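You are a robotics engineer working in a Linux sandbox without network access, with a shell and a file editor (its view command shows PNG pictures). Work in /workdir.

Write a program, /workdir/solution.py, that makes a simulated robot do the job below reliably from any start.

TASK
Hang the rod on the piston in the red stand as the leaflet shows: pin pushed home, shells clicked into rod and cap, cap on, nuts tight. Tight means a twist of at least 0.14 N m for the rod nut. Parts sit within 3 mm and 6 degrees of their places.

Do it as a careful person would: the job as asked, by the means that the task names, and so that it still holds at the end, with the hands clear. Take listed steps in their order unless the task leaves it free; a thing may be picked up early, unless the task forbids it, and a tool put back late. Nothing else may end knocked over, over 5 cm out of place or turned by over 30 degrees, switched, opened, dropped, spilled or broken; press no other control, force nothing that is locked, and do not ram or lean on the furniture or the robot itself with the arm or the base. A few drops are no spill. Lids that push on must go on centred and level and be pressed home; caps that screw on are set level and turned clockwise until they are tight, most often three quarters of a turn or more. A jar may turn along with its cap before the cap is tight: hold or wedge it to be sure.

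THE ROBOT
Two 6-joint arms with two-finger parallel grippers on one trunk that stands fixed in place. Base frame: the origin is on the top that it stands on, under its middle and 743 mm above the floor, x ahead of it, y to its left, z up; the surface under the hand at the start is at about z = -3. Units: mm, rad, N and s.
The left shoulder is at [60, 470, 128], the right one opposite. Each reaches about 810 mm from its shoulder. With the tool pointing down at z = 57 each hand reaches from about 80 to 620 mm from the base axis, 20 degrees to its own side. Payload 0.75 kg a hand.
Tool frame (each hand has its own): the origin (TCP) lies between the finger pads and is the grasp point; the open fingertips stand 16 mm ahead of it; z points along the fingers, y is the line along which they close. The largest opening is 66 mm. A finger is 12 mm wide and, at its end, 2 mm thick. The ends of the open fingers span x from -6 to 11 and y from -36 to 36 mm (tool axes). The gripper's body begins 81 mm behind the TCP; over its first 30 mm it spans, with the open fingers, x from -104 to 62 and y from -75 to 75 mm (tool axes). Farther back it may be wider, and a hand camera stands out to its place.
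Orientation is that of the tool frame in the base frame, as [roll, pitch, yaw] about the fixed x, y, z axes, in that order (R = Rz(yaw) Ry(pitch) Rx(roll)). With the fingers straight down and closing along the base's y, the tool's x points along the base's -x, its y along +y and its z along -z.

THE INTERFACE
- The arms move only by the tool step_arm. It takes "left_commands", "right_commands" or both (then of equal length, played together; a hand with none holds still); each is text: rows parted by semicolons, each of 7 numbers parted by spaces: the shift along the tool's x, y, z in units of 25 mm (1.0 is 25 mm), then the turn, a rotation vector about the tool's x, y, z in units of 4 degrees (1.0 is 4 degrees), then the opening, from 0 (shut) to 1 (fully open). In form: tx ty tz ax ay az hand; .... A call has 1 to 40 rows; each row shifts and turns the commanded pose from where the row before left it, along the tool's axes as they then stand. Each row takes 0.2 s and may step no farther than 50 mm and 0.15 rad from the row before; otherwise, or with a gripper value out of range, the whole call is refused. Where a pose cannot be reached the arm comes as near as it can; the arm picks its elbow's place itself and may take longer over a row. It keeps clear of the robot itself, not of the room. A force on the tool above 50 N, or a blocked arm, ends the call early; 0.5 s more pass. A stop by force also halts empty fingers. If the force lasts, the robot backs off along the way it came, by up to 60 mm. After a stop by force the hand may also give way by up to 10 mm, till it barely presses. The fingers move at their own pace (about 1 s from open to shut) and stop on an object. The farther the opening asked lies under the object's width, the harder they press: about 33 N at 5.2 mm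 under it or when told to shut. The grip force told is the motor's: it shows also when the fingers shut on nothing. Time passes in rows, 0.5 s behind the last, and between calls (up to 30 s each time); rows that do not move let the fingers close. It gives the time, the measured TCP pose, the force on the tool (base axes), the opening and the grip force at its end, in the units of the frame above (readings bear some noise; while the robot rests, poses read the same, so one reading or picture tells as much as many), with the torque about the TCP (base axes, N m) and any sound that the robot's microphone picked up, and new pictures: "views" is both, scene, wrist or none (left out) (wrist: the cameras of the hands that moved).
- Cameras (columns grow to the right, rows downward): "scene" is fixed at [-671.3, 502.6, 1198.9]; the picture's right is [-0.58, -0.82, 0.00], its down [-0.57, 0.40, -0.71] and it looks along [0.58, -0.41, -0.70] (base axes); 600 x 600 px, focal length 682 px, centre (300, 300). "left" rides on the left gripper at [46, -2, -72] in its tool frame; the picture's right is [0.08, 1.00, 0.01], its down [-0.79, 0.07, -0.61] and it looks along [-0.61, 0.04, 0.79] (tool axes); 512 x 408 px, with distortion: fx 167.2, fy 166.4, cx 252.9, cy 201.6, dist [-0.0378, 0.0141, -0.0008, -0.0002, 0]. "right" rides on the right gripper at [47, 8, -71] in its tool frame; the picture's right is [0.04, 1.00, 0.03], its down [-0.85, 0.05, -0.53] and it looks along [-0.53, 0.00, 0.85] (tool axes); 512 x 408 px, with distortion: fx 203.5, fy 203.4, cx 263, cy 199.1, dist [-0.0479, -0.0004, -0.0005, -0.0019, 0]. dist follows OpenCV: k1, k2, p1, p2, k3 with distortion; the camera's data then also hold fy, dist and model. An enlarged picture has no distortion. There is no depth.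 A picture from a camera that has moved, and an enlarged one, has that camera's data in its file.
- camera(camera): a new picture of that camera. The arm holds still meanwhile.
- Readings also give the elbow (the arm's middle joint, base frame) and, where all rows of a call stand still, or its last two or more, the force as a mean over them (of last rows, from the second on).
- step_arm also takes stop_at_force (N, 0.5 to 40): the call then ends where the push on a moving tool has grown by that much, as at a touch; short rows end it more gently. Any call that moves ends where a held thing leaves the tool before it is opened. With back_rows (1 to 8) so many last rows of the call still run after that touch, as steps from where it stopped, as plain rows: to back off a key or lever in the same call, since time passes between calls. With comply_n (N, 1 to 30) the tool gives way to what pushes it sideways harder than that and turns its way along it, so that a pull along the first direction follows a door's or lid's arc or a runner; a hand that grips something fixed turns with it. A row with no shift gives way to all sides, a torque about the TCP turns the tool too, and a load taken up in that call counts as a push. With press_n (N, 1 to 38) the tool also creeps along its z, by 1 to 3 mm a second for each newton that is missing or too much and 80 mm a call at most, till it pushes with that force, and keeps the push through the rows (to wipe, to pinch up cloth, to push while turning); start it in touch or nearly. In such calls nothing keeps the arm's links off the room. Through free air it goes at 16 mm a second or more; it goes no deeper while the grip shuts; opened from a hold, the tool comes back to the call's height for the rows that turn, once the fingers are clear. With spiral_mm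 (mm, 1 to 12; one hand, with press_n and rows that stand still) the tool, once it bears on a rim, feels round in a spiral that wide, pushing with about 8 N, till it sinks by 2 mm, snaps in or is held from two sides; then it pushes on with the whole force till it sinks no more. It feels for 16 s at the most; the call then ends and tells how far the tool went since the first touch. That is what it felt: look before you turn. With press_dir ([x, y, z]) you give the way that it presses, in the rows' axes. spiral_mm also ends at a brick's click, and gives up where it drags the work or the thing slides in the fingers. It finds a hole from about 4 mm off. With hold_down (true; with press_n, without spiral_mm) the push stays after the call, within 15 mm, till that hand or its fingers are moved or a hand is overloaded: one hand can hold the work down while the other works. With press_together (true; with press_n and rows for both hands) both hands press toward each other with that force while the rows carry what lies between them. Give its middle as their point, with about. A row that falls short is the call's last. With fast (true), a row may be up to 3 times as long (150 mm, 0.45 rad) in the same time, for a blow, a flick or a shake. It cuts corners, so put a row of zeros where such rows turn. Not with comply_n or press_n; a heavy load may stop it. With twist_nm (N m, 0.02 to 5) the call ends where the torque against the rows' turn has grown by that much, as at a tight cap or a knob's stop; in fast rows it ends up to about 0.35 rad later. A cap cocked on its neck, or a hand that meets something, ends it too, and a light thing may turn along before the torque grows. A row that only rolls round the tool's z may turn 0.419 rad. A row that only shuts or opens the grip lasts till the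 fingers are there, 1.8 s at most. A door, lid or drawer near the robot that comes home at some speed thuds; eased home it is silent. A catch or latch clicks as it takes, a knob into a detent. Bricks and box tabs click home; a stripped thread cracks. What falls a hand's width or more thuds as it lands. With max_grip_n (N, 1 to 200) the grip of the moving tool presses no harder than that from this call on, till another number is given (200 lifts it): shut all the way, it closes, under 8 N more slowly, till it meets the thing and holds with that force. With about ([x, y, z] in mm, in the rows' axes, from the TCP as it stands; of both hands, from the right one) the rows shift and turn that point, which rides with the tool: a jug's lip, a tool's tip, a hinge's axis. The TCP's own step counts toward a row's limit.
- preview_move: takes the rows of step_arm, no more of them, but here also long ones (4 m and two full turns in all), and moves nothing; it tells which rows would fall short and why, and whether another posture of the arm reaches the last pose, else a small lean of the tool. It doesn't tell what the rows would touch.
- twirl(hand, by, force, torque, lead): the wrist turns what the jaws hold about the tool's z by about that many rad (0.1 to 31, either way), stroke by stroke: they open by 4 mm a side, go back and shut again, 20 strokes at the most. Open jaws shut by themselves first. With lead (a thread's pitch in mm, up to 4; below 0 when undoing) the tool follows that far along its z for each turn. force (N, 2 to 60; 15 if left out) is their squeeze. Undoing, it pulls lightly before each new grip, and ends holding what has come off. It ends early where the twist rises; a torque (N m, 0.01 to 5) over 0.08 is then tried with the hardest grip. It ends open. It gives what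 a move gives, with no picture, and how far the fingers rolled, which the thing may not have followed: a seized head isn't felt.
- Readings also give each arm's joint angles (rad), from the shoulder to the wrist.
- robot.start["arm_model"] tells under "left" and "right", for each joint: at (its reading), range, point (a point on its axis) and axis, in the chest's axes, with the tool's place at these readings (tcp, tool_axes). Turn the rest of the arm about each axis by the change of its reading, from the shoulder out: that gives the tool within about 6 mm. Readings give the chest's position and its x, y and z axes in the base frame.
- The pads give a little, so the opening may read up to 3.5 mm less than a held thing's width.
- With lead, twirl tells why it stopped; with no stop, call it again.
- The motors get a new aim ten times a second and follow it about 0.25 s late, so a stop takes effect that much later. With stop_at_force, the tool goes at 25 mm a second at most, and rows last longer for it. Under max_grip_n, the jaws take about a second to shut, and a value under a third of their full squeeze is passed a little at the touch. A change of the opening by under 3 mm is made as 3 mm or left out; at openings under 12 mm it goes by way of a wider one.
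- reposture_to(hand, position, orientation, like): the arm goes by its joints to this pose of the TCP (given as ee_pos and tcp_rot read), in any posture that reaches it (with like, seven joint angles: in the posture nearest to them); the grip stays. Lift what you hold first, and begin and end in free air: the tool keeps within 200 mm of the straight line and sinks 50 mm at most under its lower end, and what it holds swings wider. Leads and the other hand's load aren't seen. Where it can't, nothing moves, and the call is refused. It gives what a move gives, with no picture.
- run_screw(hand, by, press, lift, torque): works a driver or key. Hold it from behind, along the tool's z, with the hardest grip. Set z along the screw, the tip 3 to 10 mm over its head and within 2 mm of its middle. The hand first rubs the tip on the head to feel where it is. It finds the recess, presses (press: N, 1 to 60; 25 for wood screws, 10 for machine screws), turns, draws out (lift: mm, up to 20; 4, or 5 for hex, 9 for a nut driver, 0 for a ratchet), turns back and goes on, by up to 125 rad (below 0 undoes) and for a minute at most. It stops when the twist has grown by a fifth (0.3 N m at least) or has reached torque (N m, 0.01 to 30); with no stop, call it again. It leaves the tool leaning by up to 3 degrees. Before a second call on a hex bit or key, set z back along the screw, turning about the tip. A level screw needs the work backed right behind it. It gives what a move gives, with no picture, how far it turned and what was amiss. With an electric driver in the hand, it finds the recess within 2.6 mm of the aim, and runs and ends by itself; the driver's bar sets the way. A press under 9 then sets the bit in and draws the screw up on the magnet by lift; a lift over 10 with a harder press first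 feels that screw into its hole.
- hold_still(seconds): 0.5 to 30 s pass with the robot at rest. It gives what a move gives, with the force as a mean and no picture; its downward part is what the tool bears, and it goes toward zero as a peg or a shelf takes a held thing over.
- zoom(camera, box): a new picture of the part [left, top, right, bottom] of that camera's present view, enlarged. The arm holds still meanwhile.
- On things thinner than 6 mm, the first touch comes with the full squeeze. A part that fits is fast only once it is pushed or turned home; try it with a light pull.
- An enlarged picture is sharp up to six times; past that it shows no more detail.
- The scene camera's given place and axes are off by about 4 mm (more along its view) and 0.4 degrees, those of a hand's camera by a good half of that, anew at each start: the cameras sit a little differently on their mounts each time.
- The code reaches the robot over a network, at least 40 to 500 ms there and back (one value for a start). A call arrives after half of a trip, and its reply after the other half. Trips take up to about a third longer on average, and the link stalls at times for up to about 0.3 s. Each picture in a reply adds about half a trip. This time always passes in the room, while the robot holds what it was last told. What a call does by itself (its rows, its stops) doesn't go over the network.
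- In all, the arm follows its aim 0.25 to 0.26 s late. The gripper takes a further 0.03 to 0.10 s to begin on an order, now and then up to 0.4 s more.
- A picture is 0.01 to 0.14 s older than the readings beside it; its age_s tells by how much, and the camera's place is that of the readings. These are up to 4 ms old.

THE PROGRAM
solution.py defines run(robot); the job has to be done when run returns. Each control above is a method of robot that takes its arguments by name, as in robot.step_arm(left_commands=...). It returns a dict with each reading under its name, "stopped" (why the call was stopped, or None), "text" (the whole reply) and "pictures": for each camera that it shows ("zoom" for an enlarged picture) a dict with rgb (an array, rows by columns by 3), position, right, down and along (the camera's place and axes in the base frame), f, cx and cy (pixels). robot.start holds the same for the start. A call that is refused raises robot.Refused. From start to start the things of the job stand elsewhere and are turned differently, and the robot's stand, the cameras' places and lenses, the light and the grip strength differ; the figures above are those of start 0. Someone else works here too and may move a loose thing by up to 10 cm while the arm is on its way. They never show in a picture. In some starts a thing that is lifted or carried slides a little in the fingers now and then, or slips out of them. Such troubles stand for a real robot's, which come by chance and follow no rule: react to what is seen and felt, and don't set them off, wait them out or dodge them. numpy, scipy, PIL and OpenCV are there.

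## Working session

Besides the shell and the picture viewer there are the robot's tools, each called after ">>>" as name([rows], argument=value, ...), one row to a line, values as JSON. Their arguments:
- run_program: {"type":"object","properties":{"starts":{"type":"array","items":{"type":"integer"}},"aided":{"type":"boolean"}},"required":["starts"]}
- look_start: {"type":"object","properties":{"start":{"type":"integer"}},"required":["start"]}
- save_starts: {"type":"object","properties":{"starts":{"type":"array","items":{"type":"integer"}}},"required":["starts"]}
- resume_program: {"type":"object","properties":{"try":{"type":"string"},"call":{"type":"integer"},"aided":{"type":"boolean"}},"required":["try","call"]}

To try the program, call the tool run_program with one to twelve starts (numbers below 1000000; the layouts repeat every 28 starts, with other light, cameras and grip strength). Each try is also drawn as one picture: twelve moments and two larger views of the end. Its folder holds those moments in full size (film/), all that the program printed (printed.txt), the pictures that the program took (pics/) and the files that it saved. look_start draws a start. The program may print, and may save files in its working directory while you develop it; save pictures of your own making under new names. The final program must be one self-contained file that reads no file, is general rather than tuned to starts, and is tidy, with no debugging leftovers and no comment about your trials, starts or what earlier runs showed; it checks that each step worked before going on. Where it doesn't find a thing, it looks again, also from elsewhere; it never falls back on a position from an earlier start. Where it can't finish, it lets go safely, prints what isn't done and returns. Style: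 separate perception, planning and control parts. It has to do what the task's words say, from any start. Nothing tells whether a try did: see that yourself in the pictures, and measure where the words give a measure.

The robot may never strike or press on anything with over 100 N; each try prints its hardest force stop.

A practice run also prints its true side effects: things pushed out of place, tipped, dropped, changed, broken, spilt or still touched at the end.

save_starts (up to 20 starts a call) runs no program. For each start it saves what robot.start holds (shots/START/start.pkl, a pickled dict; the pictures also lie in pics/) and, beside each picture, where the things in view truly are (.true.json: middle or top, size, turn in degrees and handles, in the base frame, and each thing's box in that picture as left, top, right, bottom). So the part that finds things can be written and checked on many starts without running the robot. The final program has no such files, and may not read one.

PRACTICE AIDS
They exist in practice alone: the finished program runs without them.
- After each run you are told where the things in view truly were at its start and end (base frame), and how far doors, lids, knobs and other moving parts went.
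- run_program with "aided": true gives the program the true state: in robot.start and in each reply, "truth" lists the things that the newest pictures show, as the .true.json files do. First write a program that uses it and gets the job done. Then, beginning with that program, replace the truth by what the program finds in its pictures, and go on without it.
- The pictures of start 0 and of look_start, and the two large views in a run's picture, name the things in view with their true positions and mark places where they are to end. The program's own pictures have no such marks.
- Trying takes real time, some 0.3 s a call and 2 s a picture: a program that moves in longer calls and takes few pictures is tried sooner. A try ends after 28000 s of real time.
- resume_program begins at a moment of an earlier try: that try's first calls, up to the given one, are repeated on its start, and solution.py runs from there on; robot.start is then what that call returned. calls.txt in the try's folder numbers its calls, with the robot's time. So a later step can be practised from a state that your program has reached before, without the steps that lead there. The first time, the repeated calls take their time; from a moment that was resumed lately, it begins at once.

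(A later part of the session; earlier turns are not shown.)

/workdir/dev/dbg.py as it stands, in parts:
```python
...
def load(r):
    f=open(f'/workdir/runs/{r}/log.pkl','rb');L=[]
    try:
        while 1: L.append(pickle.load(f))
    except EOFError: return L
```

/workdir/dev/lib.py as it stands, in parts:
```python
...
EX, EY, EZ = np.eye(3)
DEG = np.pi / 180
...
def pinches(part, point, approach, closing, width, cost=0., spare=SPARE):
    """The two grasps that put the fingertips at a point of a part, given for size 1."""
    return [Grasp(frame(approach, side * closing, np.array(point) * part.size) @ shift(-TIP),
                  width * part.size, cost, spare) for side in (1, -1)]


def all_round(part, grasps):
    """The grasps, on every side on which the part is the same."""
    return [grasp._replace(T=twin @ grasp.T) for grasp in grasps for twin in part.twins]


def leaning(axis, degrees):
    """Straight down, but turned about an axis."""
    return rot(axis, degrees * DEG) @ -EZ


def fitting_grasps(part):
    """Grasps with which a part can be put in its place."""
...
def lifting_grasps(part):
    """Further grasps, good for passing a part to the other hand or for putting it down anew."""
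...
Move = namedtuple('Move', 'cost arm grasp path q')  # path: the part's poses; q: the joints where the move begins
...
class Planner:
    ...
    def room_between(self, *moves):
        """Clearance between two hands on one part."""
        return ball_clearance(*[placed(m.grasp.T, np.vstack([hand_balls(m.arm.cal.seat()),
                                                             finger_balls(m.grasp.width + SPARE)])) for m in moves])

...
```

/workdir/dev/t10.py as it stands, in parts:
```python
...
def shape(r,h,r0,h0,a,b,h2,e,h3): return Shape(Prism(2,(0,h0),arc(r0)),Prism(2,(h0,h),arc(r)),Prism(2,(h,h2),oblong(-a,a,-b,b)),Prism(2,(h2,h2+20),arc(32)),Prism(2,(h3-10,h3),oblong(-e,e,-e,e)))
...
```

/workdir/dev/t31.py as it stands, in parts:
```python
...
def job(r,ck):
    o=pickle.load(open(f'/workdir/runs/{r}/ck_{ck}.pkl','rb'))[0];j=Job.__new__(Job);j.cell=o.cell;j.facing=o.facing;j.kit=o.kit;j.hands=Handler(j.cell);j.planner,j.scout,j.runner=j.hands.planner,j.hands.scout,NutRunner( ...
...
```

```bash
cd /workdir/dev; cat > /tmp/a.py <<'E'
import pickle,sys
def rd(r):
    f=open(f'/workdir/runs/{r}/log.pkl','rb');L=[]
    while 1:
        try: L.append(pickle.load(f))
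        except Exception: return L
for r,rng in (('063_start289',[*range(98,104),*range(140,145)]),('037_start68',range(460,465))):
    print(r)
    for n,c,k,x in rd(r):
        if c in rng and n=='step_arm':
            h='left' if 'left_commands' in k else 'right'
            print(c,x['t'],len(k[h+'_commands'].split(';')),x[h+'_ee_pos'],x[h+'_tcp_rot'],x[h+'_width'],x[h+'_finger_force'],x[h+'_wrist_force'],x['stopped'],{a:b for a,b in k.items() if 'comm' not in a})
E
python3 /tmp/a.py; cat ../src/30_arm.py | sed -n 1,141p
```

```text
063_start289
98 1481.1 2 [389.4, 107.2, 20.1] [3.122, -0.028, 0.792] 36.5 0.1 [-4.8, 6.2, 0.2] None {}
99 1482.2 2 [389.4, 107.2, 19.7] [3.122, -0.028, 0.789] 36.5 0.1 [5.7, -6.0, -1.6] None {}
100 1483.4 2 [388.8, 109.1, 17.7] [3.124, -0.033, 0.791] 36.5 0.0 [7.0, -6.0, -2.1] None {}
101 1484.9 3 [388.8, 109.1, 17.7] [3.124, -0.033, 0.791] 25.1 33.2 [3.5, -2.3, 0.1] None {}
102 1487.1 10 [390.1, 107.7, 50.1] [3.121, -0.031, 0.791] 0.0 25.4 [1.2, -1.6, -0.1] stopped in row 6 (left hand): the held thing left the tool; the commanded pose is now the measured one {}
103 1488.6 4 [319.9, -469.0, 367.6] [3.142, 0.189, -3.14] 65.9 0.0 [-0.5, -0.6, -3.6] None {}
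140 1582.6 2 [392.9, 110.8, 19.9] [-3.122, 0.028, -2.36] 35.9 0.1 [1.5, 0.5, 1.8] None {}
141 1583.6 1 [392.7, 111.1, 18.9] [-3.124, 0.028, -2.36] 35.9 0.1 [-0.7, 1.1, 1.7] None {}
142 1585.1 3 [393.2, 110.7, 18.9] [-3.121, 0.03, -2.361] 25.1 33.3 [0.7, -0.8, 3.5] None {}
143 1587.3 10 [394.3, 110.7, 48.8] [-3.116, 0.033, -2.362] 0.0 24.9 [-0.1, -1.4, -0.2] stopped in row 6 (left hand): the held thing left the tool; the commanded pose is now the measured one {}
144 1588.8 4 [318.9, -467.3, 369.9] [3.133, 0.199, -3.14] 65.9 0.1 [-1.8, -0.6, -1.2] None {}
037_start68
460 773.1 2 [283.5, -105.1, 17.6] [-3.131, 0.009, -2.986] 36.8 0.0 [2.7, 7.2, -3.0] None {}
461 774.2 2 [283.7, -105.2, 16.2] [-3.129, 0.009, -2.986] 36.8 0.2 [1.5, 0.9, 2.5] None {}
462 775.8 3 [283.5, -105.3, 15.7] [-3.128, 0.009, -2.988] 25.2 33.3 [0.6, -0.7, 1.7] None {}
463 778.5 10 [284.2, -104.5, 65.0] [-3.128, 0.009, -2.99] 25.2 32.6 [0.3, -0.3, -6.2] None {}
464 782.0 14 [413.4, -197.7, 114.4] [2.553, -0.078, -2.838] 25.2 33.3 [-0.9, 0.1, -4.1] None {}
# ======================================================================================
# CONTROL
# ======================================================================================

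class Link:
    """The line to the robot, with its latest readings."""

    def __init__(self, robot):
        self.robot = robot
        self.readings = robot.start
        self.clicked = False  # whether a click was heard since this was last cleared

    def call(self, name, **arguments):
        try:
            reply = getattr(self.robot, name)(**arguments)
        except self.robot.Refused as refusal:
            raise Failed(f'the robot refused {name}: {refusal}') from refusal
        self.readings = {**self.readings, **reply}
        self.clicked |= any(sound in str(reply.get('heard')) for sound in ('click', 'snap'))
        return reply


class Servo:
    """Drives one arm's soft joints, making up for their sag and friction."""

    STIFFNESS = np.array([84, 250, 250, 52, 90, 20.])  # N m per rad
    JITTER = np.array([1, 1.5, 2.5, 2, 2.5, 2]) * 1e-3

    def __init__(self, link, hand):
        self.link, self.hand = link, hand
        self.kin = Kinematics(hand, link.readings)
        self.load = (0., np.zeros(3))  # weight in N, and where it acts in the tool's frame
        self.opening = 1.
        self.command = self.q - self.sag(self.q)
        self.trust = 0.
        self.effort = 0.  # N with which the arm is pushing
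        self.shunned = []  # postures in which, or on the way to which, something went wrong

    @property
    def q(self):
        return self.kin.read(self.link.readings)

    @property
    def force(self):
        return norm(self.link.readings[self.hand + '_wrist_force'])

    @property
    def width(self):
        return self.link.readings[self.hand + '_width']

    def give(self, q, force, point, torque=(0, 0, 0)):
        """How far the joints yield to a force at a point of the tool."""
        return self.kin.jacobian(q, point).T @ np.r_[np.asarray(force) / 1000, torque] / self.STIFFNESS

    def sag(self, q):
        weight, point = self.load
        return self.kin.gravity(q) * [0, 0.0023, 0.0023, 0, 0, 0] + self.give(q, -weight * EZ, point)

    def friction(self, q):
        """How far each joint trails its aim."""
        return (np.array([4.5, 2.5, 3, 3, 3, 3]) + np.abs(self.kin.gravity(q)) * [0, 1.25, 1.25, 0, 0, 0]) * 1e-3

    def commands(self, path):
        """The commands under which the joints pass through these readings."""
        moves = np.diff([self.q, *path], axis=0)
        return [q - self.sag(q) + np.sign(move) * (self.friction(q) - self.JITTER * np.exp(-abs(move) / self.JITTER))
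                for q, move in zip(path, moves)]

    def rows(self, commands):
        """The commands as (row, command) pairs, with long steps split up."""
        rows, last, before = [], self.command, self.kin.fk(self.command)
        for command in commands:
            length, angle = gap(before, self.kin.fk(command))
            for q in np.linspace(last, command, int(max(length / 45, angle / 0.14)) + 2)[1:]:
                step = untwist(inv(before) @ self.kin.fk(q)) / np.repeat([25, 4 * DEG], 3)
                rows.append((' '.join(f'{v:.5f}' for v in (*step, self.opening)), q))
                last, before = q, self.kin.fk(q)
        return rows

    def send(self, commands, rest=1, **options):
        """Plays commands, then rests for some rows."""
        rows = self.rows(list(commands) + [commands[-1] if len(commands) else self.command] * rest)
        for i in range(0, len(rows), 40):
            text = '; '.join(row for row, _ in rows[i:i + 40])
            self.link.call('step_arm', **{self.hand + '_commands': text}, **options)
            self.command = rows[i:i + 40][-1][1]
            self.check()

    def check(self):
        """Fails if the last move ended early."""
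        reply = self.link.readings
        if reply['stopped'] or 'out of reach' in reply['text']:
            self.resume()
            raise Failed(f"the {self.hand} arm stopped: {reply['stopped'] or 'out of reach'}")

    def resume(self):
        """Goes on from where the arm is, after a move that the robot ended by itself."""
        self.command, self.trust = self.q - self.sag(self.q), 0.

    def follow(self, path, rest=1):
        """Moves through free air, and learns from where the arm ends up what it was really told."""
        self.send(self.commands(path), rest)
        self.command = self.command + (self.q - path[-1]) * (1 - self.trust)
        self.trust, self.effort = 0.5, 0.

    def bear(self, path, force, point, rest=1):
        """Follows a path, bearing down with a point of the tool."""
        self.send([command + self.give(q, -force * EZ, point) for q, command in zip(path, self.commands(path))], rest)

    def bend_elbow(self):
        """Bends a straight elbow. With the wrist at its stop, the tool's poses let it bend only the right way."""
        q = self.q
        q[2], q[4] = max(q[2], self.kin.crank), self.kin.high[4]
        self.follow(eased([self.q, q, q + [0, -0.3, 0.5, 0, 0, 0]]))
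        require(self.q[2] > self.kin.low[2], f'the {self.hand} elbow does not bend')

    def hop(self, q):
        """Passes a straight wrist, where the tool's pose leaves the joints in doubt: by the joints, or else in one row."""
        command = q - self.sag(q)
        T = self.kin.fk(command)
        try:
            self.link.call('reposture_to', hand=self.hand, position=T[:3, 3].tolist(),
                           orientation=Rotation.from_matrix(T[:3, :3]).as_euler('xyz').tolist(),
                           like=np.insert(command * self.kin.sign, 2, 0).tolist())
        except Failed:
            *others, _, roll = (self.command + command) / 2
            self.send([*(np.r_[others, np.sign(q[4]) * bend, roll] for bend in (-0.04, 0.095)), command])
        self.command, self.trust = command, 0.
        self.check()
        if norm(self.q - q) > 0.5:
            self.resume()
            raise Failed(f'the {self.hand} wrist has turned over')

    def traverse(self, path):
        """Follows a long path through free air."""
        for index, (straight, rows) in enumerate(itertools.groupby(path, key=lambda q: abs(q[4]) < 0.15)):
            rows = list(rows)
            if not straight:
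                if index:
                    self.hop(rows[0])
                self.follow(rows)
```

```bash
cd /workdir; python3 - <<'E'
import cv2,numpy as np
ims=[cv2.imread(f'runs/063_start289/fit{n:03d}.jpg') for n in (18,20,40)]
w=max(i.shape[1] for i in ims)
cv2.imwrite('view/m.png',np.vstack([np.pad(i,((0,0),(0,w-i.shape[1]),(0,0))) for i in ims]))
E
```

```text
(no output)
```

View /workdir/view/m.png

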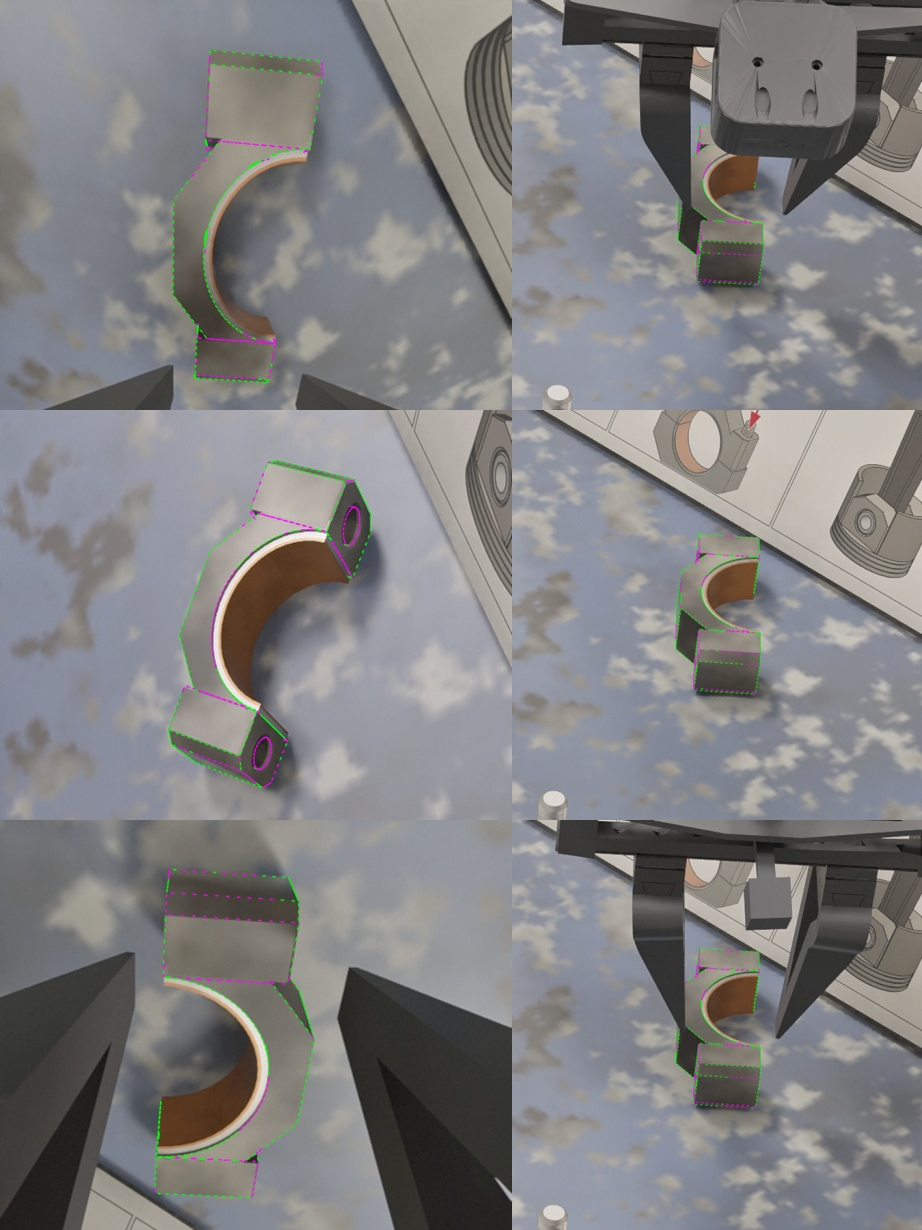

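```bash
cd /workdir; cat src/36_job.py
```

```text
class Job:
    """The leaflet's steps."""

    TRIES = 9
    PIN_FORCE, SHELL_FORCE = 19, 43  # N at the most, in a steady push
    SHOVES = range(26, 41, 2)  # N, for a tight pin
    # How far a base may have moved since it was last seen: shifts and turns.
    PLAY = {'piston': (0.5, 0.5, 0.1, 0.003, 0.003, 0.02), 'rod': (0.3, 0.3, 0.2, 0.01, 0.01, 0.02),
            'cap': (1.5, 1.5, 0.5, 0.01, 0.01, 0.03)}

    def __init__(self, robot):
        self.cell = Cell(robot)
        self.kit, self.hands = self.cell.kit, Handler(self.cell)
        self.planner, self.scout, self.runner = self.hands.planner, self.hands.scout, NutRunner(self.hands)
        self.facing = None  # the pose in which the piston is to stand

    def steps(self):
        """What has to come about, in order, and the call that does it."""
        kit = self.kit
        return [('bench mapped', self.cell.calibrate),
                ('parts found', self.take_stock),
                ("piston's bore within reach", self.turn_piston),
                ('rod in the piston', self.hang_rod),
                ('pin started', self.start_pin),
                ('pin pushed home', self.drive_pin),
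                ('shell clicked into the rod', lambda: self.fit_shell(0, kit.rod, kit.big_end())),
                ('shell clicked into the cap', lambda: self.fit_shell(1, kit.cap, np.eye(4))),
                ('cap on', self.put_cap),
                ('first nut on', lambda: self.start_nut(0)),
                ('second nut on', lambda: self.start_nut(1)),
                ('first nut run down', lambda: self.tighten_nut(0, np.inf)),
                ('second nut run down', lambda: self.tighten_nut(1, np.inf)),
                ('first nut tight', lambda: self.tighten_nut(0, 0.6)),
                ('second nut tight', lambda: self.tighten_nut(1, 0.6)),
                ('rod set straight', self.straighten),
                ('pin checked', self.check_pin)]

    def attempt(self, step):
        """Carries out a step. After trouble the hands get clear, and it is begun anew."""
        self.cell.link.clicked = False
        for count in range(1, self.TRIES + 1):
            try:
                return step()
            except Exception as trouble:  # whatever it was, the hands have to get clear
                print(f'Trouble: {trouble}.')
                self.recover(put_away=count % 3 == 0)
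        raise Failed('a step keeps failing')

    def recover(self, put_away):
        for arm in sorted(self.cell.arms, key=lambda arm: bool(arm.held)):
            arm.shunned.append(arm.goal)
            with contextlib.suppress(Failed):
                self.hands.get_clear(arm)
                if arm.held and (put_away or not arm.feels(arm.grasp)):
                    self.hands.put_away(arm)

    def withdraw(self):
        """Takes both hands well clear of the work."""
        for arm in self.cell.arms * 2:
            with contextlib.suppress(Failed):
                self.cell.travel(arm, arm.home, None)

    def take_stock(self):
        """Finds the parts, then measures the stand and the kit's size from three sides."""
        cell, stand, views = self.cell, self.kit.stand, []
        self.scout.take_stock()
        for arm in cell.arms:
            if cell.face(arm, [stand], stand.middle(), 220, 0.8):
                views.append(cell.picture(arm, stand.corners()))
        views.append(cell.picture(None, stand.corners()))
        for doubt in (3, 0.5):
            fit = measure(stand, views, stand.T, doubt * np.array([1, 1, 0.5, 0.001, 0.001, 0.01, 0.005]), 0.5)
            stand.found(fit.T @ shift(stand.shape.middle * (1 - fit.size)))
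            self.kit.piston.found(stand.T)
            self.kit.resize(self.kit.size * fit.size)
        self.scout.find_circlip()
        costs = [self.pin_cost(self.kit.piston.T @ twin) for twin in stand.twins]
        self.facing = self.kit.piston.T @ stand.twins[int(costs[0] > costs[1] + 13)]

    def present(self, part, goal, point):
        """Brings a part to where its way in begins, with the other hand looking on at a point.

        Returns the arm, and that way as seen from the part's base.
        """
        move, base = self.hands.fetch(part, goal), goal.bases[0]
        self.cell.face(self.cell.other(move.arm), [part, base], point, avoid=move.path @ move.grasp.T)
        return move.arm, inv(base.T) @ move.path

    def measure_base(self, base, points, arm=None):
        """Takes views of some points of a base, and sets them right on it."""
        views = self.cell.pictures(apply(base.T, points), arm)
        if base is self.kit.piston:
            views = Fit(self.kit.stand.shape, views, self.kit.stand.T, np.repeat([0.1, 0.001], 3), 1.).views
        fit = measure(base, views, base.T, self.PLAY[base.name], 0.5 if base is self.kit.piston else 1., (0, 0, 0))
        base.found(fit.T)
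        return fit.views

    def align(self, arm, base, points, doubt):
        """Measures how the held part stands to the base that it goes into."""
        part, views = arm.held, self.measure_base(base, points, arm)
        spread = doubt * np.repeat([1, min(part.extent / 2400, 0.025)], 3)
        arm.carry(part, measure(part, views, part.T, spread, 0.15, apply(inv(arm.hold), TIP)).T)

    def insert(self, arm, base, points, T, nose, stroke, force, short=5, guided=False):
        """Lines the held part up a stroke away from pose T in its base's frame, and pushes it there.

        If it stays so many mm short, it has caught: it is drawn back and lined up anew, later a little to one side.
        """
        for spread in (0, 0, 0.4, 0.6):
            aside = spread * unit(np.cross(stroke, self.planner.random.standard_normal(3)))
            arm.hover(shift(-stroke) @ base.T @ T, nose, unit(stroke))
            self.align(arm, base, points, 0.7)
            arm.hover(shift(aside - stroke) @ base.T @ T, nose, unit(stroke))
            if arm.feed(shift(aside) @ base.T @ T, nose, unit(stroke), force, guided) < short:
                return
            arm.relax()
            arm.slide(arm.trail.pop(), 5)
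        raise Failed(f'the {arm.held.name} catches on the {base.name}')

    def inspect(self, part, base, points, spread=(1, 1, 1, 0.03, 0.03, 0.03)):
        """Measures how a part that has been let go sits on its base. Until that has worked, it counts as lost."""
        part.found(part.T, base)
        part.lost = True
        self.cell.expose(part, apply(base.T, points).mean(0))
        views = self.measure_base(base, points)
        part.found(measure(part, views, base.T @ part.seat, spread, 0.15, (0, 0, 0)).T, base)

    def sits(self, part, T, length, angle):
        """Whether a part is out of the hands and within so many mm and degrees of pose T."""
        self.cell.things()
        limits = np.r_[np.broadcast_to(length, 3), np.broadcast_to(angle, 3) * DEG]
        return not self.cell.holder(part) and bool(np.all(np.abs(part.offset(T)) < limits))

    def turn_piston(self):
        """Turns the piston in its stand, stroke by stroke, if the pin could not be brought in as it stood.

        Shutting the fingers turns it by some degrees, so it is measured anew in each grip.
        """
        piston, hands = self.kit.piston, self.hands

        def remaining():
            return untwist(inv(piston.T) @ self.facing)[5]

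        self.scout.make_sure(piston)
        for _ in range(14):
            if abs(remaining()) < 2.5 * DEG:
                return
            plan = self.planner.swivel(piston, remaining() + 6 * DEG * np.sign(remaining()))
            require(plan, 'no hand can turn the piston')
            _, arm, grasp, path, _ = plan[0]
            hands.approach(piston, plan[0])
            hands.close_on(arm, piston, piston.T, grasp)
            piston.found(hands.sight(arm, piston, lying_spread(piston.T, 1, 0.1)))
            hold, angle = inv(piston.T) @ arm.pose(), min(remaining(), untwist(inv(path[0]) @ path[-1])[5], key=abs)
            for step in np.linspace(0, angle, len(path))[1:]:
                arm.slide(piston.T @ turn(2, step) @ hold, 3)
            piston.found(self.facing @ turn(2, angle - remaining()))
            hands.let_go(arm, Planner.STANDOFF)
            piston.found(hands.sight(arm, piston, lying_spread(piston.T, 1, 0.05)))
            self.measure_base(piston, corners((-50, -50, 10), (50, 50, 70)), arm)
        raise Failed('the piston does not turn')

    def hang_rod(self):
        kit, k = self.kit, self.kit.size
        rod, piston, nose = kit.rod, kit.piston, np.zeros(3)
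        whole, lower = corners((-40, -60, 25), (40, 60, 270)), corners((-35, -40, 25), (35, 40, 200))
        self.scout.make_sure(piston)
        self.scout.make_sure(rod, kit.bore())
        if not self.sits(rod, kit.bore(), 1.5, 4):
            goal = from_above(kit.bore(), 95 * k, [piston, kit.stand])
            arm, way = self.present(rod, goal, apply(kit.bore(), 50 * EZ))
            self.align(arm, piston, whole, 2)
            past_jaws = inv(piston.T) @ self.facing @ raised(way[-1], 35 * k)
            self.insert(arm, piston, whole, past_jaws, nose, -49 * k * EZ, 4)
            self.insert(arm, piston, lower, raised(way[-1], -2.5), nose, -34.5 * k * EZ, 8)
            self.hands.let_go(arm, 90)
            self.inspect(rod, piston, lower)
        require(self.sits(rod, kit.bore(), 1.5, 4), "the rod's eye is not in line with the piston's bore")

    def pin_goal(self):
        """The pin's way until it has passed half the rod's eye."""
        kit = self.kit
        return Goal([kit.bore() @ shift((depth - BOSS_FACE - PIN_HALF) * kit.size * EX) for depth in (-4, 10, 30)],
                    [kit.piston, kit.stand, kit.rod])

    def pin_pushes(self):
        """The (cost, tool pose) in which the shut fingers' corner bears on the rim of the pin's end."""
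        k = self.kit.size
        return [(cost + abs(roll) / 100, self.kit.bore() @ shift(-PIN_HALF * k * EX) @ turn(0, roll * DEG)
                 @ frame(leaning(1, -lean - 5 * side), side * EY, -7 * k * EZ) @ shift(-TIP + 5 * side * EX))
                for roll in range(-75, 76, 15) for side in (1, -1)
                for lean, cost in ((22, 3.5), (25, 1.8), (30, 0.7), (40, 0.2), (50, 0.2))]

    def pin_cost(self, T):
        """How hard it would be to fit the pin if the piston had pose T."""
        kit = self.kit
        with self.cell.supposing(kit.piston, T), self.cell.supposing(kit.rod, kit.bore()):
            push = self.planner.poke(self.pin_pushes(), -36 * kit.size * T[:3, 0], 0, self.pin_goal().bases)
            return self.planner.put_cost(kit.pin, self.pin_goal()) + total(push)

    def pin_is_started(self):
        return self.sits(self.kit.pin, self.kit.bore(), (52 * self.kit.size, 3, 3), 10)

    def pin_shortfall(self):
        """Measures how many mm the pin has yet to go."""
        pin, piston = self.kit.pin, self.kit.piston
        pin.found(self.kit.bore() @ shift(pin.offset(self.kit.bore())[0] * EX))
        tail = pin.offset(piston.T)[0] - PIN_HALF * pin.size
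        self.inspect(pin, piston, corners((tail - 10, -35, 12), (0, 35, 70)), (2.5, 0.3, 0.3, 0.001, 0.01, 0.01))
        return -pin.offset(self.kit.bore())[0]

    def start_pin(self):
        kit = self.kit
        pin, piston, scene = kit.pin, kit.piston, corners((-100, -30, 17), (10, 30, 67))
        self.scout.make_sure(piston)
        self.scout.make_sure(pin, self.pin_goal().path[-1], kit.bore())
        if not self.pin_is_started():
            arm, way = self.present(pin, self.pin_goal(), apply(kit.bore(), -40 * EX))
            inward, nose = piston.T[:3, 0], PIN_HALF * kit.size * way[-1][0, :3]
            self.align(arm, piston, scene, 2)
            self.insert(arm, piston, scene, way[1], nose, 14 * kit.size * inward, 14, 7, True)
            missing = arm.feed(piston.T @ way[2], nose, inward, self.PIN_FORCE, guided=True)
            for force in self.SHOVES:
                if missing > 12:
                    missing = arm.shove(piston.T @ way[2] @ inv(arm.hold), inward, force)
            self.hands.let_go(arm)
            self.pin_shortfall()
        require(self.pin_is_started(), 'the pin is not in the bore')

    def drive_pin(self):
        """Pushes the pin on until the circlip stops it."""
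        self.start_pin()
        kit = self.kit
        pin, bore, inward = kit.pin, kit.bore(), kit.bore()[:3, 0]
        way = (pin.offset(bore)[0] - 4) * inward
        arm, start, end = self.hands.reach_for(self.pin_pushes(), way, 0, [pin, *self.pin_goal().bases])
        arm.slide(start, 5)
        arm.settle(start, loose=inward)
        arm.push(shift(-1.5 * inward) @ end, inward, self.PIN_FORCE)
        tight = arm.effort + 4 > self.PIN_FORCE
        missing = arm.push(shift(3 * inward) @ end, inward, min(arm.effort + 6, self.PIN_FORCE)) - 3
        for force in self.SHOVES:
            if tight:
                missing = arm.shove(end, inward, force)
                tight = missing > 2
        pin.found(shift(-max(missing, 0) * inward) @ bore)
        arm.relax()
        arm.slide(backed(start, 15))
        require(self.pin_shortfall() < 1.5, 'the pin does not go home')

    def check_pin(self):
        kit = self.kit
        self.cell.look_at([kit.pin, kit.piston], apply(kit.bore(), -PIN_HALF * kit.size * EX))
        if kit.piston.lost or kit.pin.lost or self.pin_shortfall() > 1.5:
            self.drive_pin()

    def choose(self, parts, index, goals):
        """Of two like parts, gives each to the goal that it can reach more easily."""
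        if index == 0 and not any(part.lost or part.base or self.cell.holder(part) for part in parts):
            parts[:] = min(itertools.permutations(parts), key=lambda order: sum(
                min(total(self.planner.delivery(*pair)), 2 * Planner.FAIR) for pair in zip(order, goals)))
        self.scout.make_sure(parts[index], goals[index].path[-1])
        return parts[index]

    def shell_goals(self):
        kit = self.kit
        return [from_above(kit.rod.T @ kit.big_end(), 62, [kit.rod]), from_above(kit.cap.T, 40, [kit.cap])]

    def shell_cost(self):
        """How hard it is to set a shell into the cap where that lies."""
        return self.planner.put_cost(self.kit.shells[1], self.shell_goals()[1]) if self.kit.cap.T[2, 2] > 0.95 else np.inf

    def fit_shell(self, index, base, seat):
        kit, link = self.kit, self.cell.link
        scene = apply(seat, corners((-15, -40, -35), (15, 40, 33)))
        for part in (kit.rod, kit.cap):
            self.scout.make_sure(part)
        if base is kit.cap and not self.cell.holder(kit.shells[1]):
            self.hands.arrange(base, self.shell_cost)
        shell = self.choose(kit.shells, index, self.shell_goals())

        def sits(length, angle):
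            return self.sits(shell, base.T @ seat, *((2.5, 7) if link.clicked else (length, angle)))

        if not sits((10, 4, 6), (50, 20, 20)):
            self.lay_shell(shell, self.shell_goals()[index], scene)
        shell.found(shell.T, base)
        for remedy, limits in ((self.centre_shell, ((1.8, 4, 6), (50, 6, 6))), (self.level_shell, (6, (4, 9, 9)))):
            if not sits(*limits):
                remedy(shell, base.T @ seat)
                self.inspect(shell, base, scene, (1, 1, 1, 0.08, 0.03, 0.03))
        require(sits((1.8, 2, 3), 6), f'the shell lies askew in the {base.name}')
        if not link.clicked:
            self.press_shell(shell, base.T @ seat)
            self.inspect(shell, base, scene, (0.5, 0.5, 0.5, 0.02, 0.005, 0.005))
        require(sits((2.5, 2.5, 0.4), 6), f'the shell has not clicked into the {base.name}')

    def lay_shell(self, shell, goal, scene):
        """Lowers a shell as far as the fingertips can go, and lets it sink into its seat."""
        base, radius = goal.bases[0], SHELL_RADIUS * shell.size
        arm, way = self.present(shell, goal, goal.path[-1][:3, 3])
        self.cell.link.clicked = False
        self.align(arm, base, np.vstack([scene, way[0][:3, 3]]), 2)
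        _, y, z = apply(inv(arm.hold), TIP + np.outer(np.linspace(-5, 5, 11), EX)).T
        height = max(np.max(-z - np.sqrt(np.maximum(radius ** 2 - y ** 2, 0))), 0) + 0.5
        self.insert(arm, base, scene, raised(way[-1], height), -radius * EZ, (height - 20) * EZ, 3, 3)
        self.hands.let_go(arm, 60)
        shell.found(base.T @ way[-1])
        self.inspect(shell, base, scene, (1, 1, 1, 0.08, 0.03, 0.03))

    def centre_shell(self, shell, T):
        """Brings a shell between the faces of its seat, which has pose T, by shutting the fingers on those."""
        poses = [(abs(lean) / 10, T @ frame(leaning(0, lean), side * EX, -26 * shell.size * EZ) @ shift(-TIP))
                 for side in (1, -1) for lean in (0, 20, -20)]
        arm, _, end = self.hands.reach_for(poses, 40 * EZ, 50, [shell.base])
        arm.slide(end, 5)
        arm.settle(end)
        arm.set_fingers(18 * shell.size)
        arm.set_fingers(35)
        arm.slide(backed(arm.pose(), 60))
        shell.found(T @ turn(0, shell.offset(T)[3]))

    def level_shell(self, shell, T):
        """Pushes a shell's raised end down until it is flush with its seat, which has pose T."""
        roll = shell.offset(T)[3]
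        flush = np.sign(roll) * (10.9 * np.cos(roll) + 11.4) * shell.size * EY
        poses = [(abs(lean) / 5, T @ frame(leaning(1, lean), side * EX, flush) @ shift(-TIP))
                 for side in (1, -1) for lean in (0, 8, -8)]
        arm, _, end = self.hands.reach_for(poses, 35 * EZ, 13 * shell.size, [shell.base])
        above = raised(end, 4 + 22 * abs(np.sin(roll)))
        arm.slide(above, 5)
        arm.settle(above)
        arm.push(end, -EZ, 6)
        arm.relax()
        arm.slide(raised(arm.pose(), 45))
        shell.found(T)

    def press_shell(self, shell, T):
        poses = [(abs(lean) / 10, T @ frame(leaning(0, lean), side * EX, leaning(0, lean) * 20.1 * shell.size) @ shift(-TIP))
                 for side in (1, -1) for lean in (0, 10, -10)]
        arm, _, end = self.hands.reach_for(poses, 30 * EZ, 6, [shell.base])
        arm.slide(raised(end, 5), 5)
        arm.settle(raised(end, 5))
        arm.push(raised(end, -4), -EZ, self.SHELL_FORCE, guided=True,
                 done=lambda: self.cell.link.clicked or arm.force > self.SHELL_FORCE)
        arm.relax()
        arm.slide(backed(arm.pose(), 60))

    def put_cap(self):
        kit = self.kit
        cap, rod, nose = kit.cap, kit.rod, np.zeros(3)
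        seat, studs = kit.big_end() @ turn(0, np.pi), (STUD_TOP - ROD_LENGTH) * kit.size
        scene = apply(kit.big_end(), corners((-15, -42, -25), (15, 42, 70)))
        self.scout.make_sure(rod)
        self.scout.make_sure(cap, rod.T @ seat)
        if not self.sits(cap, rod.T @ seat, 1.5, 4):
            arm, way = self.present(cap, from_above(rod.T @ seat, studs + 10, [rod]), apply(rod.T @ seat, -studs * EZ))
            self.align(arm, rod, scene, 2)
            self.insert(arm, rod, scene, raised(way[-1], -2.5), nose, -(studs + 4.5) * EZ, 10)
            self.hands.let_go(arm, 50)
            self.inspect(cap, rod, scene)
        require(self.sits(cap, rod.T @ seat, 1.5, 4), 'the cap does not sit on the rod')
        cap.found(cap.T, rod)

    def nut_goal(self, side):
        """A nut's way onto its stud, with as much of a first turn as a hand can give it there."""
        kit = self.kit
        top = kit.rod.T @ kit.stud(side)
        goals = [Goal([raised(top, 10), *(screwed(top, angle) for angle in np.linspace(0, spin, 4))], [kit.rod, kit.cap])
                 for spin in (2.1, 0.5)]
        return goals[int(self.planner.put_cost(kit.nuts[0], goals[0]) > Planner.FAIR)]

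    def start_nut(self, index):
        """Sets a nut on its stud and gives it the first turn."""
        kit, rod, nose = self.kit, self.kit.rod, np.zeros(3)
        self.scout.make_sure(rod)
        goals, thread = [self.nut_goal(side) for side in (-1, 1)], kit.stud(2 * index - 1, STUD_TOP - 5)
        nut = self.choose(kit.nuts, index, goals)
        if not self.sits(nut, rod.T @ thread, (3, 3, 7), (15, 15, 180)):
            arm, way = self.present(nut, goals[index], goals[index].path[1][:3, 3])
            scene = apply(way[1], corners((-25, -25, -43), (25, 25, 24)))
            self.align(arm, rod, scene, 2)
            self.insert(arm, rod, scene, raised(way[1], -5), nose, -7 * EZ, 6, 6)
            self.align(arm, rod, scene, 0.7)
            self.cell.things()
            require(norm(nut.offset(rod.T @ way[1])[:2]) < 1.1, 'the nut does not go onto its stud')
            self.runner.stroke(arm, nut, arm.pose() @ arm.hold, STUD_TOP - ROD_LENGTH - LUG_HEIGHT)
            self.runner.look(arm, nut)
        require(self.sits(nut, rod.T @ thread, (3, 3, 7), (15, 15, 180)), 'the nut is not on its stud')
        nut.found(nut.T, rod)

    def tighten_nut(self, index, play):
        self.start_nut(index)
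        self.runner.tighten(self.kit.nuts[index], play)

    def straighten(self):
        """Turns the rod and the piston back, as tightening the nuts has turned them in the stand."""
        rod, piston = self.kit.rod, self.kit.piston
        upright = self.facing @ shift(BORE_HEIGHT * rod.size * EZ)
        for part in (piston, rod):
            self.scout.make_sure(part)
        if not self.sits(rod, upright, 3, (4, 4, 2.5)):
            grasps = all_round(rod, fitting_grasps(rod))
            arm, _, end = self.hands.reach_for([(grasp.cost, rod.T @ grasp.T) for grasp in grasps], 75 * EZ, 52, [rod])
            rod.found(self.hands.close_on(arm, rod, rod.T, grasps[0]._replace(T=inv(rod.T) @ end)))
            hold, angle = inv(arm.pose()) @ rod.T, rod.offset(upright)[5]
            T = upright @ turn(2, -angle - np.sign(angle) * DEG) @ inv(upright) @ arm.pose()
            arm.slide(T, 3)
            arm.settle(T)
            rod.found(arm.pose() @ hold)
            self.hands.let_go(arm, 90)
            self.inspect(rod, piston, corners((-35, -40, 25), (35, 40, 200)))
        require(self.sits(rod, upright, 3, 4), 'the rod does not stand straight')


def run(robot):
    job = Job(robot)
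    steps = job.steps()
    try:
        while steps:
            job.attempt(steps[0][1])
            steps.pop(0)
    except Failed as trouble:
        job.recover(put_away=True)
        print(f"Gave up, as {trouble}. Not done: {', '.join(name for name, _ in steps)}.")
    job.withdraw()
```

```bash
cd /workdir; cat src/33_scout.py; sed -n 70,100p dev/dbg.py
```

```text
class Scout:
    """Finds the things on the bench, and finds them again when they have gone."""

    REACH = 150  # mm round a place that one look covers

    def __init__(self, cell):
        self.cell, self.kit = cell, cell.kit

    def bodies(self, part):
        """What takes up room on the bench, besides this part. A fixed thing may reach under an arm's base."""
        cell = self.cell
        return ([(p.shape, p.T) for p in cell.things() if part not in (p, p.base)] + [(MAST_FOOT, cell.foot)]
                + [(ARM_BASE, arm.footing()) for arm in cell.arms if part not in self.kit.fixed])

    def size_up(self, search, part, slides=(0,)):
        """Finds a large thing and its size; it may stand farther along its y than it first seems."""
        def ranked(fits):
            return sorted(fits, key=lambda fit: fit.score * np.sqrt(fit.count) * (buried(fit.shape, fit.T, bodies) / 2 - 1))

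        bodies, shapes = self.bodies(part), [Shape(*part.solids, size=size) for size in (0.96, 1.06)]
        spread = np.array([3, 0.02 * part.extent, 1, 0.005, 0.005, 0.02, 0.035])
        guesses = ranked(search.candidates(part, part.ways()[:1], bodies, growth=0.05))[:3]
        fit = ranked(Fit(shape, search.best_views(part, guess.T, 10), guess.T @ shift(y * EY), spread, 0.5, (0, 0, 0))
                     for guess, shape, y in itertools.product(guesses, shapes, slides))[0]
        part.resize(fit.shape.size * fit.size)
        fit = measure(part, search.best_views(part, fit.T, 10), fit.T, 0.4 * spread, 0.5, (0, 0, 0))
        part.resize(part.size * fit.size)
        part.found(fit.T)

    def take_stock(self):
        """Finds what the views of the survey show. The stand gives the size of the whole kit."""
        kit, search = self.kit, Search(self.cell.bench, self.cell.bench.views)
        for part in self.cell.things():
            part.T, part.lost = None, True
        laden_stand = Part('stand', stand_solids() + piston_solids(), twins=kit.stand.twins[1:])
        self.size_up(search, laden_stand)
        kit.resize(laden_stand.size)
        for part in (kit.stand, kit.piston):
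            part.found(laden_stand.T)
        self.size_up(search, kit.leaflet, range(-100, 101, 25))
        resting_pin = Part('pin on its rest', pin_rest_solids() + pin_solids(PIN_REST_HEIGHT), twins=kit.pin_rest.twins[1:])
        resting_pin.resize(kit.size)
        for part in (kit.rod, kit.cradle, kit.tray, resting_pin, kit.cap, *kit.shells, *kit.nuts):
            ways = part.ways(2) if part in kit.shells else part.ways()[:1]
            fits = search.candidates(part, ways, self.bodies(part), count=5)
            for fellow in (other for other in self.cell.things() if other.name == part.name):
                fits = [fit for fit in fits if norm(apply(fit.T, part.shape.middle) - fellow.middle()) > part.extent / 2]
            if fits and resemblance(part, fits[0]) > (FAINT if part is resting_pin else CLEAR):
                part.found(fits[0].T)
                if part is resting_pin:
                    kit.pin_rest.found(part.T)
                    kit.pin.found(part.T @ shift(PIN_REST_HEIGHT * kit.size * EZ))

    def find_circlip(self):
        """Turns the piston's x toward the circlip. It is looked for in the bore that the scene camera faces."""
        piston, clip = self.kit.piston, Shape(*circlip_solids(), size=self.kit.size)
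        facing, averted = sorted((piston.T @ twin for twin in piston.twins),
                                 key=lambda T: -apply(inv(T), self.cell.scene.T[:3, 3])[0])
        view = self.cell.picture(None, apply(facing, clip.corners))
        views = Fit(piston.shape, [view], facing, np.repeat([0.1, 0.001], 3), 1.).views
        piston.found(facing if Fit(clip, views, facing, np.repeat([0.1, 0.001], 3), 0.1).score > SURE else averted)

    def overlook(self, place):
        """Views of the bench round a place, from the scene camera and from the hands' cameras on several sides."""
        cell, area = self.cell, place + corners(*np.outer([-1, 1], [self.REACH, self.REACH, 0]))
        views, sides = [], []
        for arm in sorted(cell.arms, key=lambda arm: (bool(arm.held), norm(arm.kin.shoulder - place))):
            for _, q in cell.viewpoints(arm, place, 230, 1.1, cell.space(arm, alone=True)):
                side = unit((arm.cal.tool(q) @ arm.cal.seat())[:3, 3] - place)
                if len(sides) < 4 and all(norm(side - other) > 0.4 for other in sides):
                    with contextlib.suppress(Failed):
                        cell.travel(arm, q)
                        if not arm.held:
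                            arm.set_fingers(MAX_WIDTH)
                        cell.take_bearings(arm)
                        views += [cell.picture(arm, area)] + [cell.picture(None, area) for _ in range(len(sides) == 0)]
                        sides.append(side)
        return views or [cell.picture(None, area)]

    def track(self, thing, views):
        """Finds a light thing anew if some views show that a falling part has pushed it aside."""
        def fit(T, doubt=2):
            return Fit(thing.shape, views, T, lying_spread(T, doubt, 2 * doubt / thing.extent), 0.5)

        def likelihood(new):
            return (new.score - gap(new.T, old.T)[0] / 2000) * np.sqrt(min(new.count, old.count))

        old = fit(thing.T)
        if old.count > 200 and old.score < FAINT:
            views = [*views, self.cell.picture(None)]
            guesses = (shift([x, y, 0]) @ thing.T @ turn(2, swing / thing.extent)
                       for x, y, swing in itertools.product(range(-80, 81, 40), repeat=3))
            new = max((fit(fit(T, 20).T) for T in guesses), key=likelihood)
            thing.found(new.T if merit(thing, new) > CLEAR else thing.T)
            for view in views:
                view.blockers = [(shape, thing.T if shape is thing.shape else T) for shape, T in view.blockers]

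    def confirm(self, part, poses, others=()):
        """Tests guesses at one spot, each also end over end, in enlarged pictures. Returns the best fit.

        It takes two clear views to bear a guess out. With fewer, some other views have a say as well.
        """
        def refit(views, T):
            return Fit(part.shape, views, T, np.repeat([1, 0.05], 3), 0.6)

        def test():
            views, fits = self.cell.pictures(part.corners()), []
            for T, angle in itertools.product(poses, (0, np.pi)):
                T = T @ shift(part.shape.middle) @ turn(0, angle) @ shift(-part.shape.middle)
                spread = np.maximum(lying_spread(T, 2, 6 / part.extent), np.repeat([1, 0.08], 3))
                fits.append(refit(views, Fit(part.shape, views, T, spread, 0.6).T))
            return max(fits, key=lambda fit: merit(part, fit))

        def clear(fit):
            return [search for search in fit.searches if search.count > 60]

        part.T = poses[0]
        best = test()
        if len(clear(best)) < (2 if merit(part, best) > CLEAR else 1) and self.cell.look_at([part], part.middle()):
            best = test()
        backing = [best.views[s.index] for s in clear(best) if s.found.sum() > CLEAR * s.length.sum()]
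        return refit([*(backing or best.views), *others], best.T) if others and len(backing) < 2 else best

    def places(self, near):
        """Spots on the bench to look at: a given one, then all others, the nearest first."""
        grid = np.array([(x, y, self.cell.bench.z) for x in (70, 280, 490) for y in range(-440, 441, 220)])
        in_leaflet = -block_distances(np.array(part_blocks(self.kit.leaflet)), np.pad(grid + 50 * EZ, ((0, 0), (0, 1))))
        return [np.r_[near[:2], self.cell.bench.z], *sorted(grid[in_leaflet.max(1) < 40], key=lambda p: norm(p - near))]

    def comb(self, part, place):
        """Tested guesses for a part that lies or leans near a place."""
        last, part.T, tested = part.T, None, []
        try:
            views = self.overlook(place)
            for thing in (thing for thing in self.kit.light if thing.T is not None):
                self.track(thing, views)
            search, bodies = Search(self.cell.bench, views), self.bodies(part)
            fits = search.candidates(part, part.ways() + part.leanings(), bodies, place, self.REACH, 50, 0.08)
            poses = [fit.T for fit in fits if fit.score > FAINT and fit.count > part.shape.crease.sum() / 2]
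            for T in list(itertools.compress(poses, uncrowded(part, poses, 1)))[:4]:
                if not any(merit(part, fit) > SURE for fit in tested):
                    fit = self.confirm(part, [U for U in poses if same_spot(part, T, U)], search.best_views(part, T, 3))
                    tested += [] if buried(part.shape, fit.T, bodies) else [fit]
            return tested
        finally:
            part.T = last

    def make_sure(self, part, *hints):
        """Looks for a part if it is lost: where it was, at some poses that it may have taken, and all over the bench."""
        if not part.lost:
            return
        near, part.base = (self.kit.stand if part.T is None else part).middle(), None
        guesses = [] if part.T is None else (*hints, *part.origins[-1:], part.T)
        guesses = [T for T in guesses if norm(apply(T, part.shape.middle) - near) < 100]
        for place in self.places(near):
            fits = self.comb(part, place) + [self.confirm(part, [T]) for T in guesses]
            best, guesses = max(fits, key=lambda fit: merit(part, fit), default=None), []
            if best and merit(part, best) > (CLEAR + SURE) / 2:
                last = best.T if part.T is None else part.T
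                return part.found(min((best.T @ twin for twin in part.twins), key=lambda T: gap(T, last)[1]))
        raise Failed(f'the {part.name} was not found')
def err():
    e=sys.exc_info();log('ERROR',repr(e[1])[:200],' < '.join('%s:%d'%(f.name,f.lineno) for f in traceback.extract_tb(e[2])[::-1] if f.name!='g'))
def rel():
    ps=[t for t in S.get('seen',[])+S.get('all',[]) if t['name'].endswith('piston')]
    if ps: log('   TRUTH',' '.join('%s%s y%d t%d'%(t['name'].split()[-1],(np.subtract(t['centre'],ps[0]['centre'])).astype(int),t['yaw']-ps[0]['yaw'],t['tilt']) for t in S['seen'] if t is not ps[0] and norm(np.subtract(t['centre'],ps[0]['centre'])[:2])<70))
def load(r):
    f=open(f'/workdir/runs/{r}/log.pkl','rb');L=[]
    try:
        while 1: L.append(pickle.load(f))
    except EOFError: return L
```

```bash
cd /workdir/dev; cat > /tmp/a.py <<'E'
from t31 import *
j=job('060_start261',8);c=j.cell;cap=j.kit.cap;print(cap.size)
for deg in (0,35,41,45):
  for r in (25.5,):
    for lean in (0,20,35):
        d=leaning(0,deg);t=np.cross(EX,d);t*=np.sign(t[1])
        ap=-EX*np.cos(lean*DEG)-t*np.sin(lean*DEG)
        G=pinches(cap,r*d-6*EX,ap,d,11.)
        out=[]
        for g in G:
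            take=Move(0,c.arms[0],g,None,None)
            out.append([round(j.planner.room_between(take,Move(0,c.arms[1],f,None,None)),1) for f in all_round(cap,fitting_grasps(cap))])
        print(deg,lean,np.array(out).max(1),np.array(out).max(0))
for g in lifting_grasps(cap)[8:]:
    take=Move(0,c.arms[0],g,None,None)
    print('lug',np.array([round(j.planner.room_between(take,Move(0,c.arms[1],f,None,None)),1) for f in all_round(cap,fitting_grasps(cap))]))
E
PYTHONPATH=.:$PYTHONPATH python3 /tmp/a.py; grep -n "def finger_balls" -A12 ../src/22_space.py
```

```text
1.0453697524381464
0 0 [1.9 1.9] [1.9 1.9 1.9 1.9 1.8 1.8 1.6 1.6]
0 20 [2.6 2.8] [ 2.6  1.2  1.2  2.6 -2.   1.6 -0.8  2.8]
0 35 [3.2 2.8] [ 2.   1.8  1.8  2.  -5.5  3.  -2.   3.2]
35 0 [3.1 6.1] [3.4 4.9 4.9 3.4 1.9 6.1 2.3 6.1]
35 20 [10.1 11.9] [10.2 10.2 10.2 10.2  4.7 11.9  7.7 11.9]
35 35 [13.5 14.5] [13.4 13.4 13.4 13.4  9.3 14.5 11.9 14.5]
41 0 [3.9 6.6] [6.2 6.6 6.6 6.2 1.5 6.6 3.4 6.6]
41 20 [10.9 13.1] [11.4 11.4 11.4 11.4  9.  13.1 10.  13.1]
41 35 [15.  15.4] [14.2 14.2 14.2 14.2 13.2 15.4 13.3 15.4]
45 0 [3.9 7.3] [6.6 6.6 6.6 6.6 3.3 7.3 4.9 7.3]
45 20 [11.7 14. ] [12.3 12.3 12.3 12.3 10.9 14.  10.9 14. ]
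45 35 [16.  16.2] [15.  15.  15.  15.  14.  16.2 14.  16.2]
lug [ 4.4  7.7  7.7  4.4  1.9 15.9  0.3 13.6]
lug [ 2.7  3.4  3.4  2.7  2.3 10.8  3.   8.6]
lug [ 3.4  2.7  2.7  3.4 10.8  2.3  8.6  3. ]
lug [ 7.7  4.4  4.4  7.7 15.9  1.9 13.6  0.3]
45:def finger_balls(width):
46-    """Points on the fingers' edges, in the tool's frame."""
47-    z = np.array([15.35, 8, 0, -9, -19, -30, -42, -55])
48-    xs = [np.interp(z, [-50, -34, 15.35], x) for x in ([-27, -20.5, -1.6], [0, 0, 3.5], [28.5, 19, 8.5])]
49-    inner, outer = 0.1 * (15.35 - z), np.interp(z, [-55, -33, 15.35], [27.5, 24, 1.5])
50-    lines = [(xs[0], inner), (xs[2], inner)] + [(x, outer) for x in xs]
51-    return np.vstack([np.column_stack([x, side * (width / 2 + y), z, (15.35 - z) / 25])
52-                      for side in (-1, 1) for x, y in lines])
53-
54-
55-def hand_balls(seat):
56-    """The gripper's rail, motor, camera bracket and camera, in the tool's frame."""
57-    return np.array([(x, y, -88, 20) for x in (-8, 8) for y in np.linspace(-64, 64, 7)]
```

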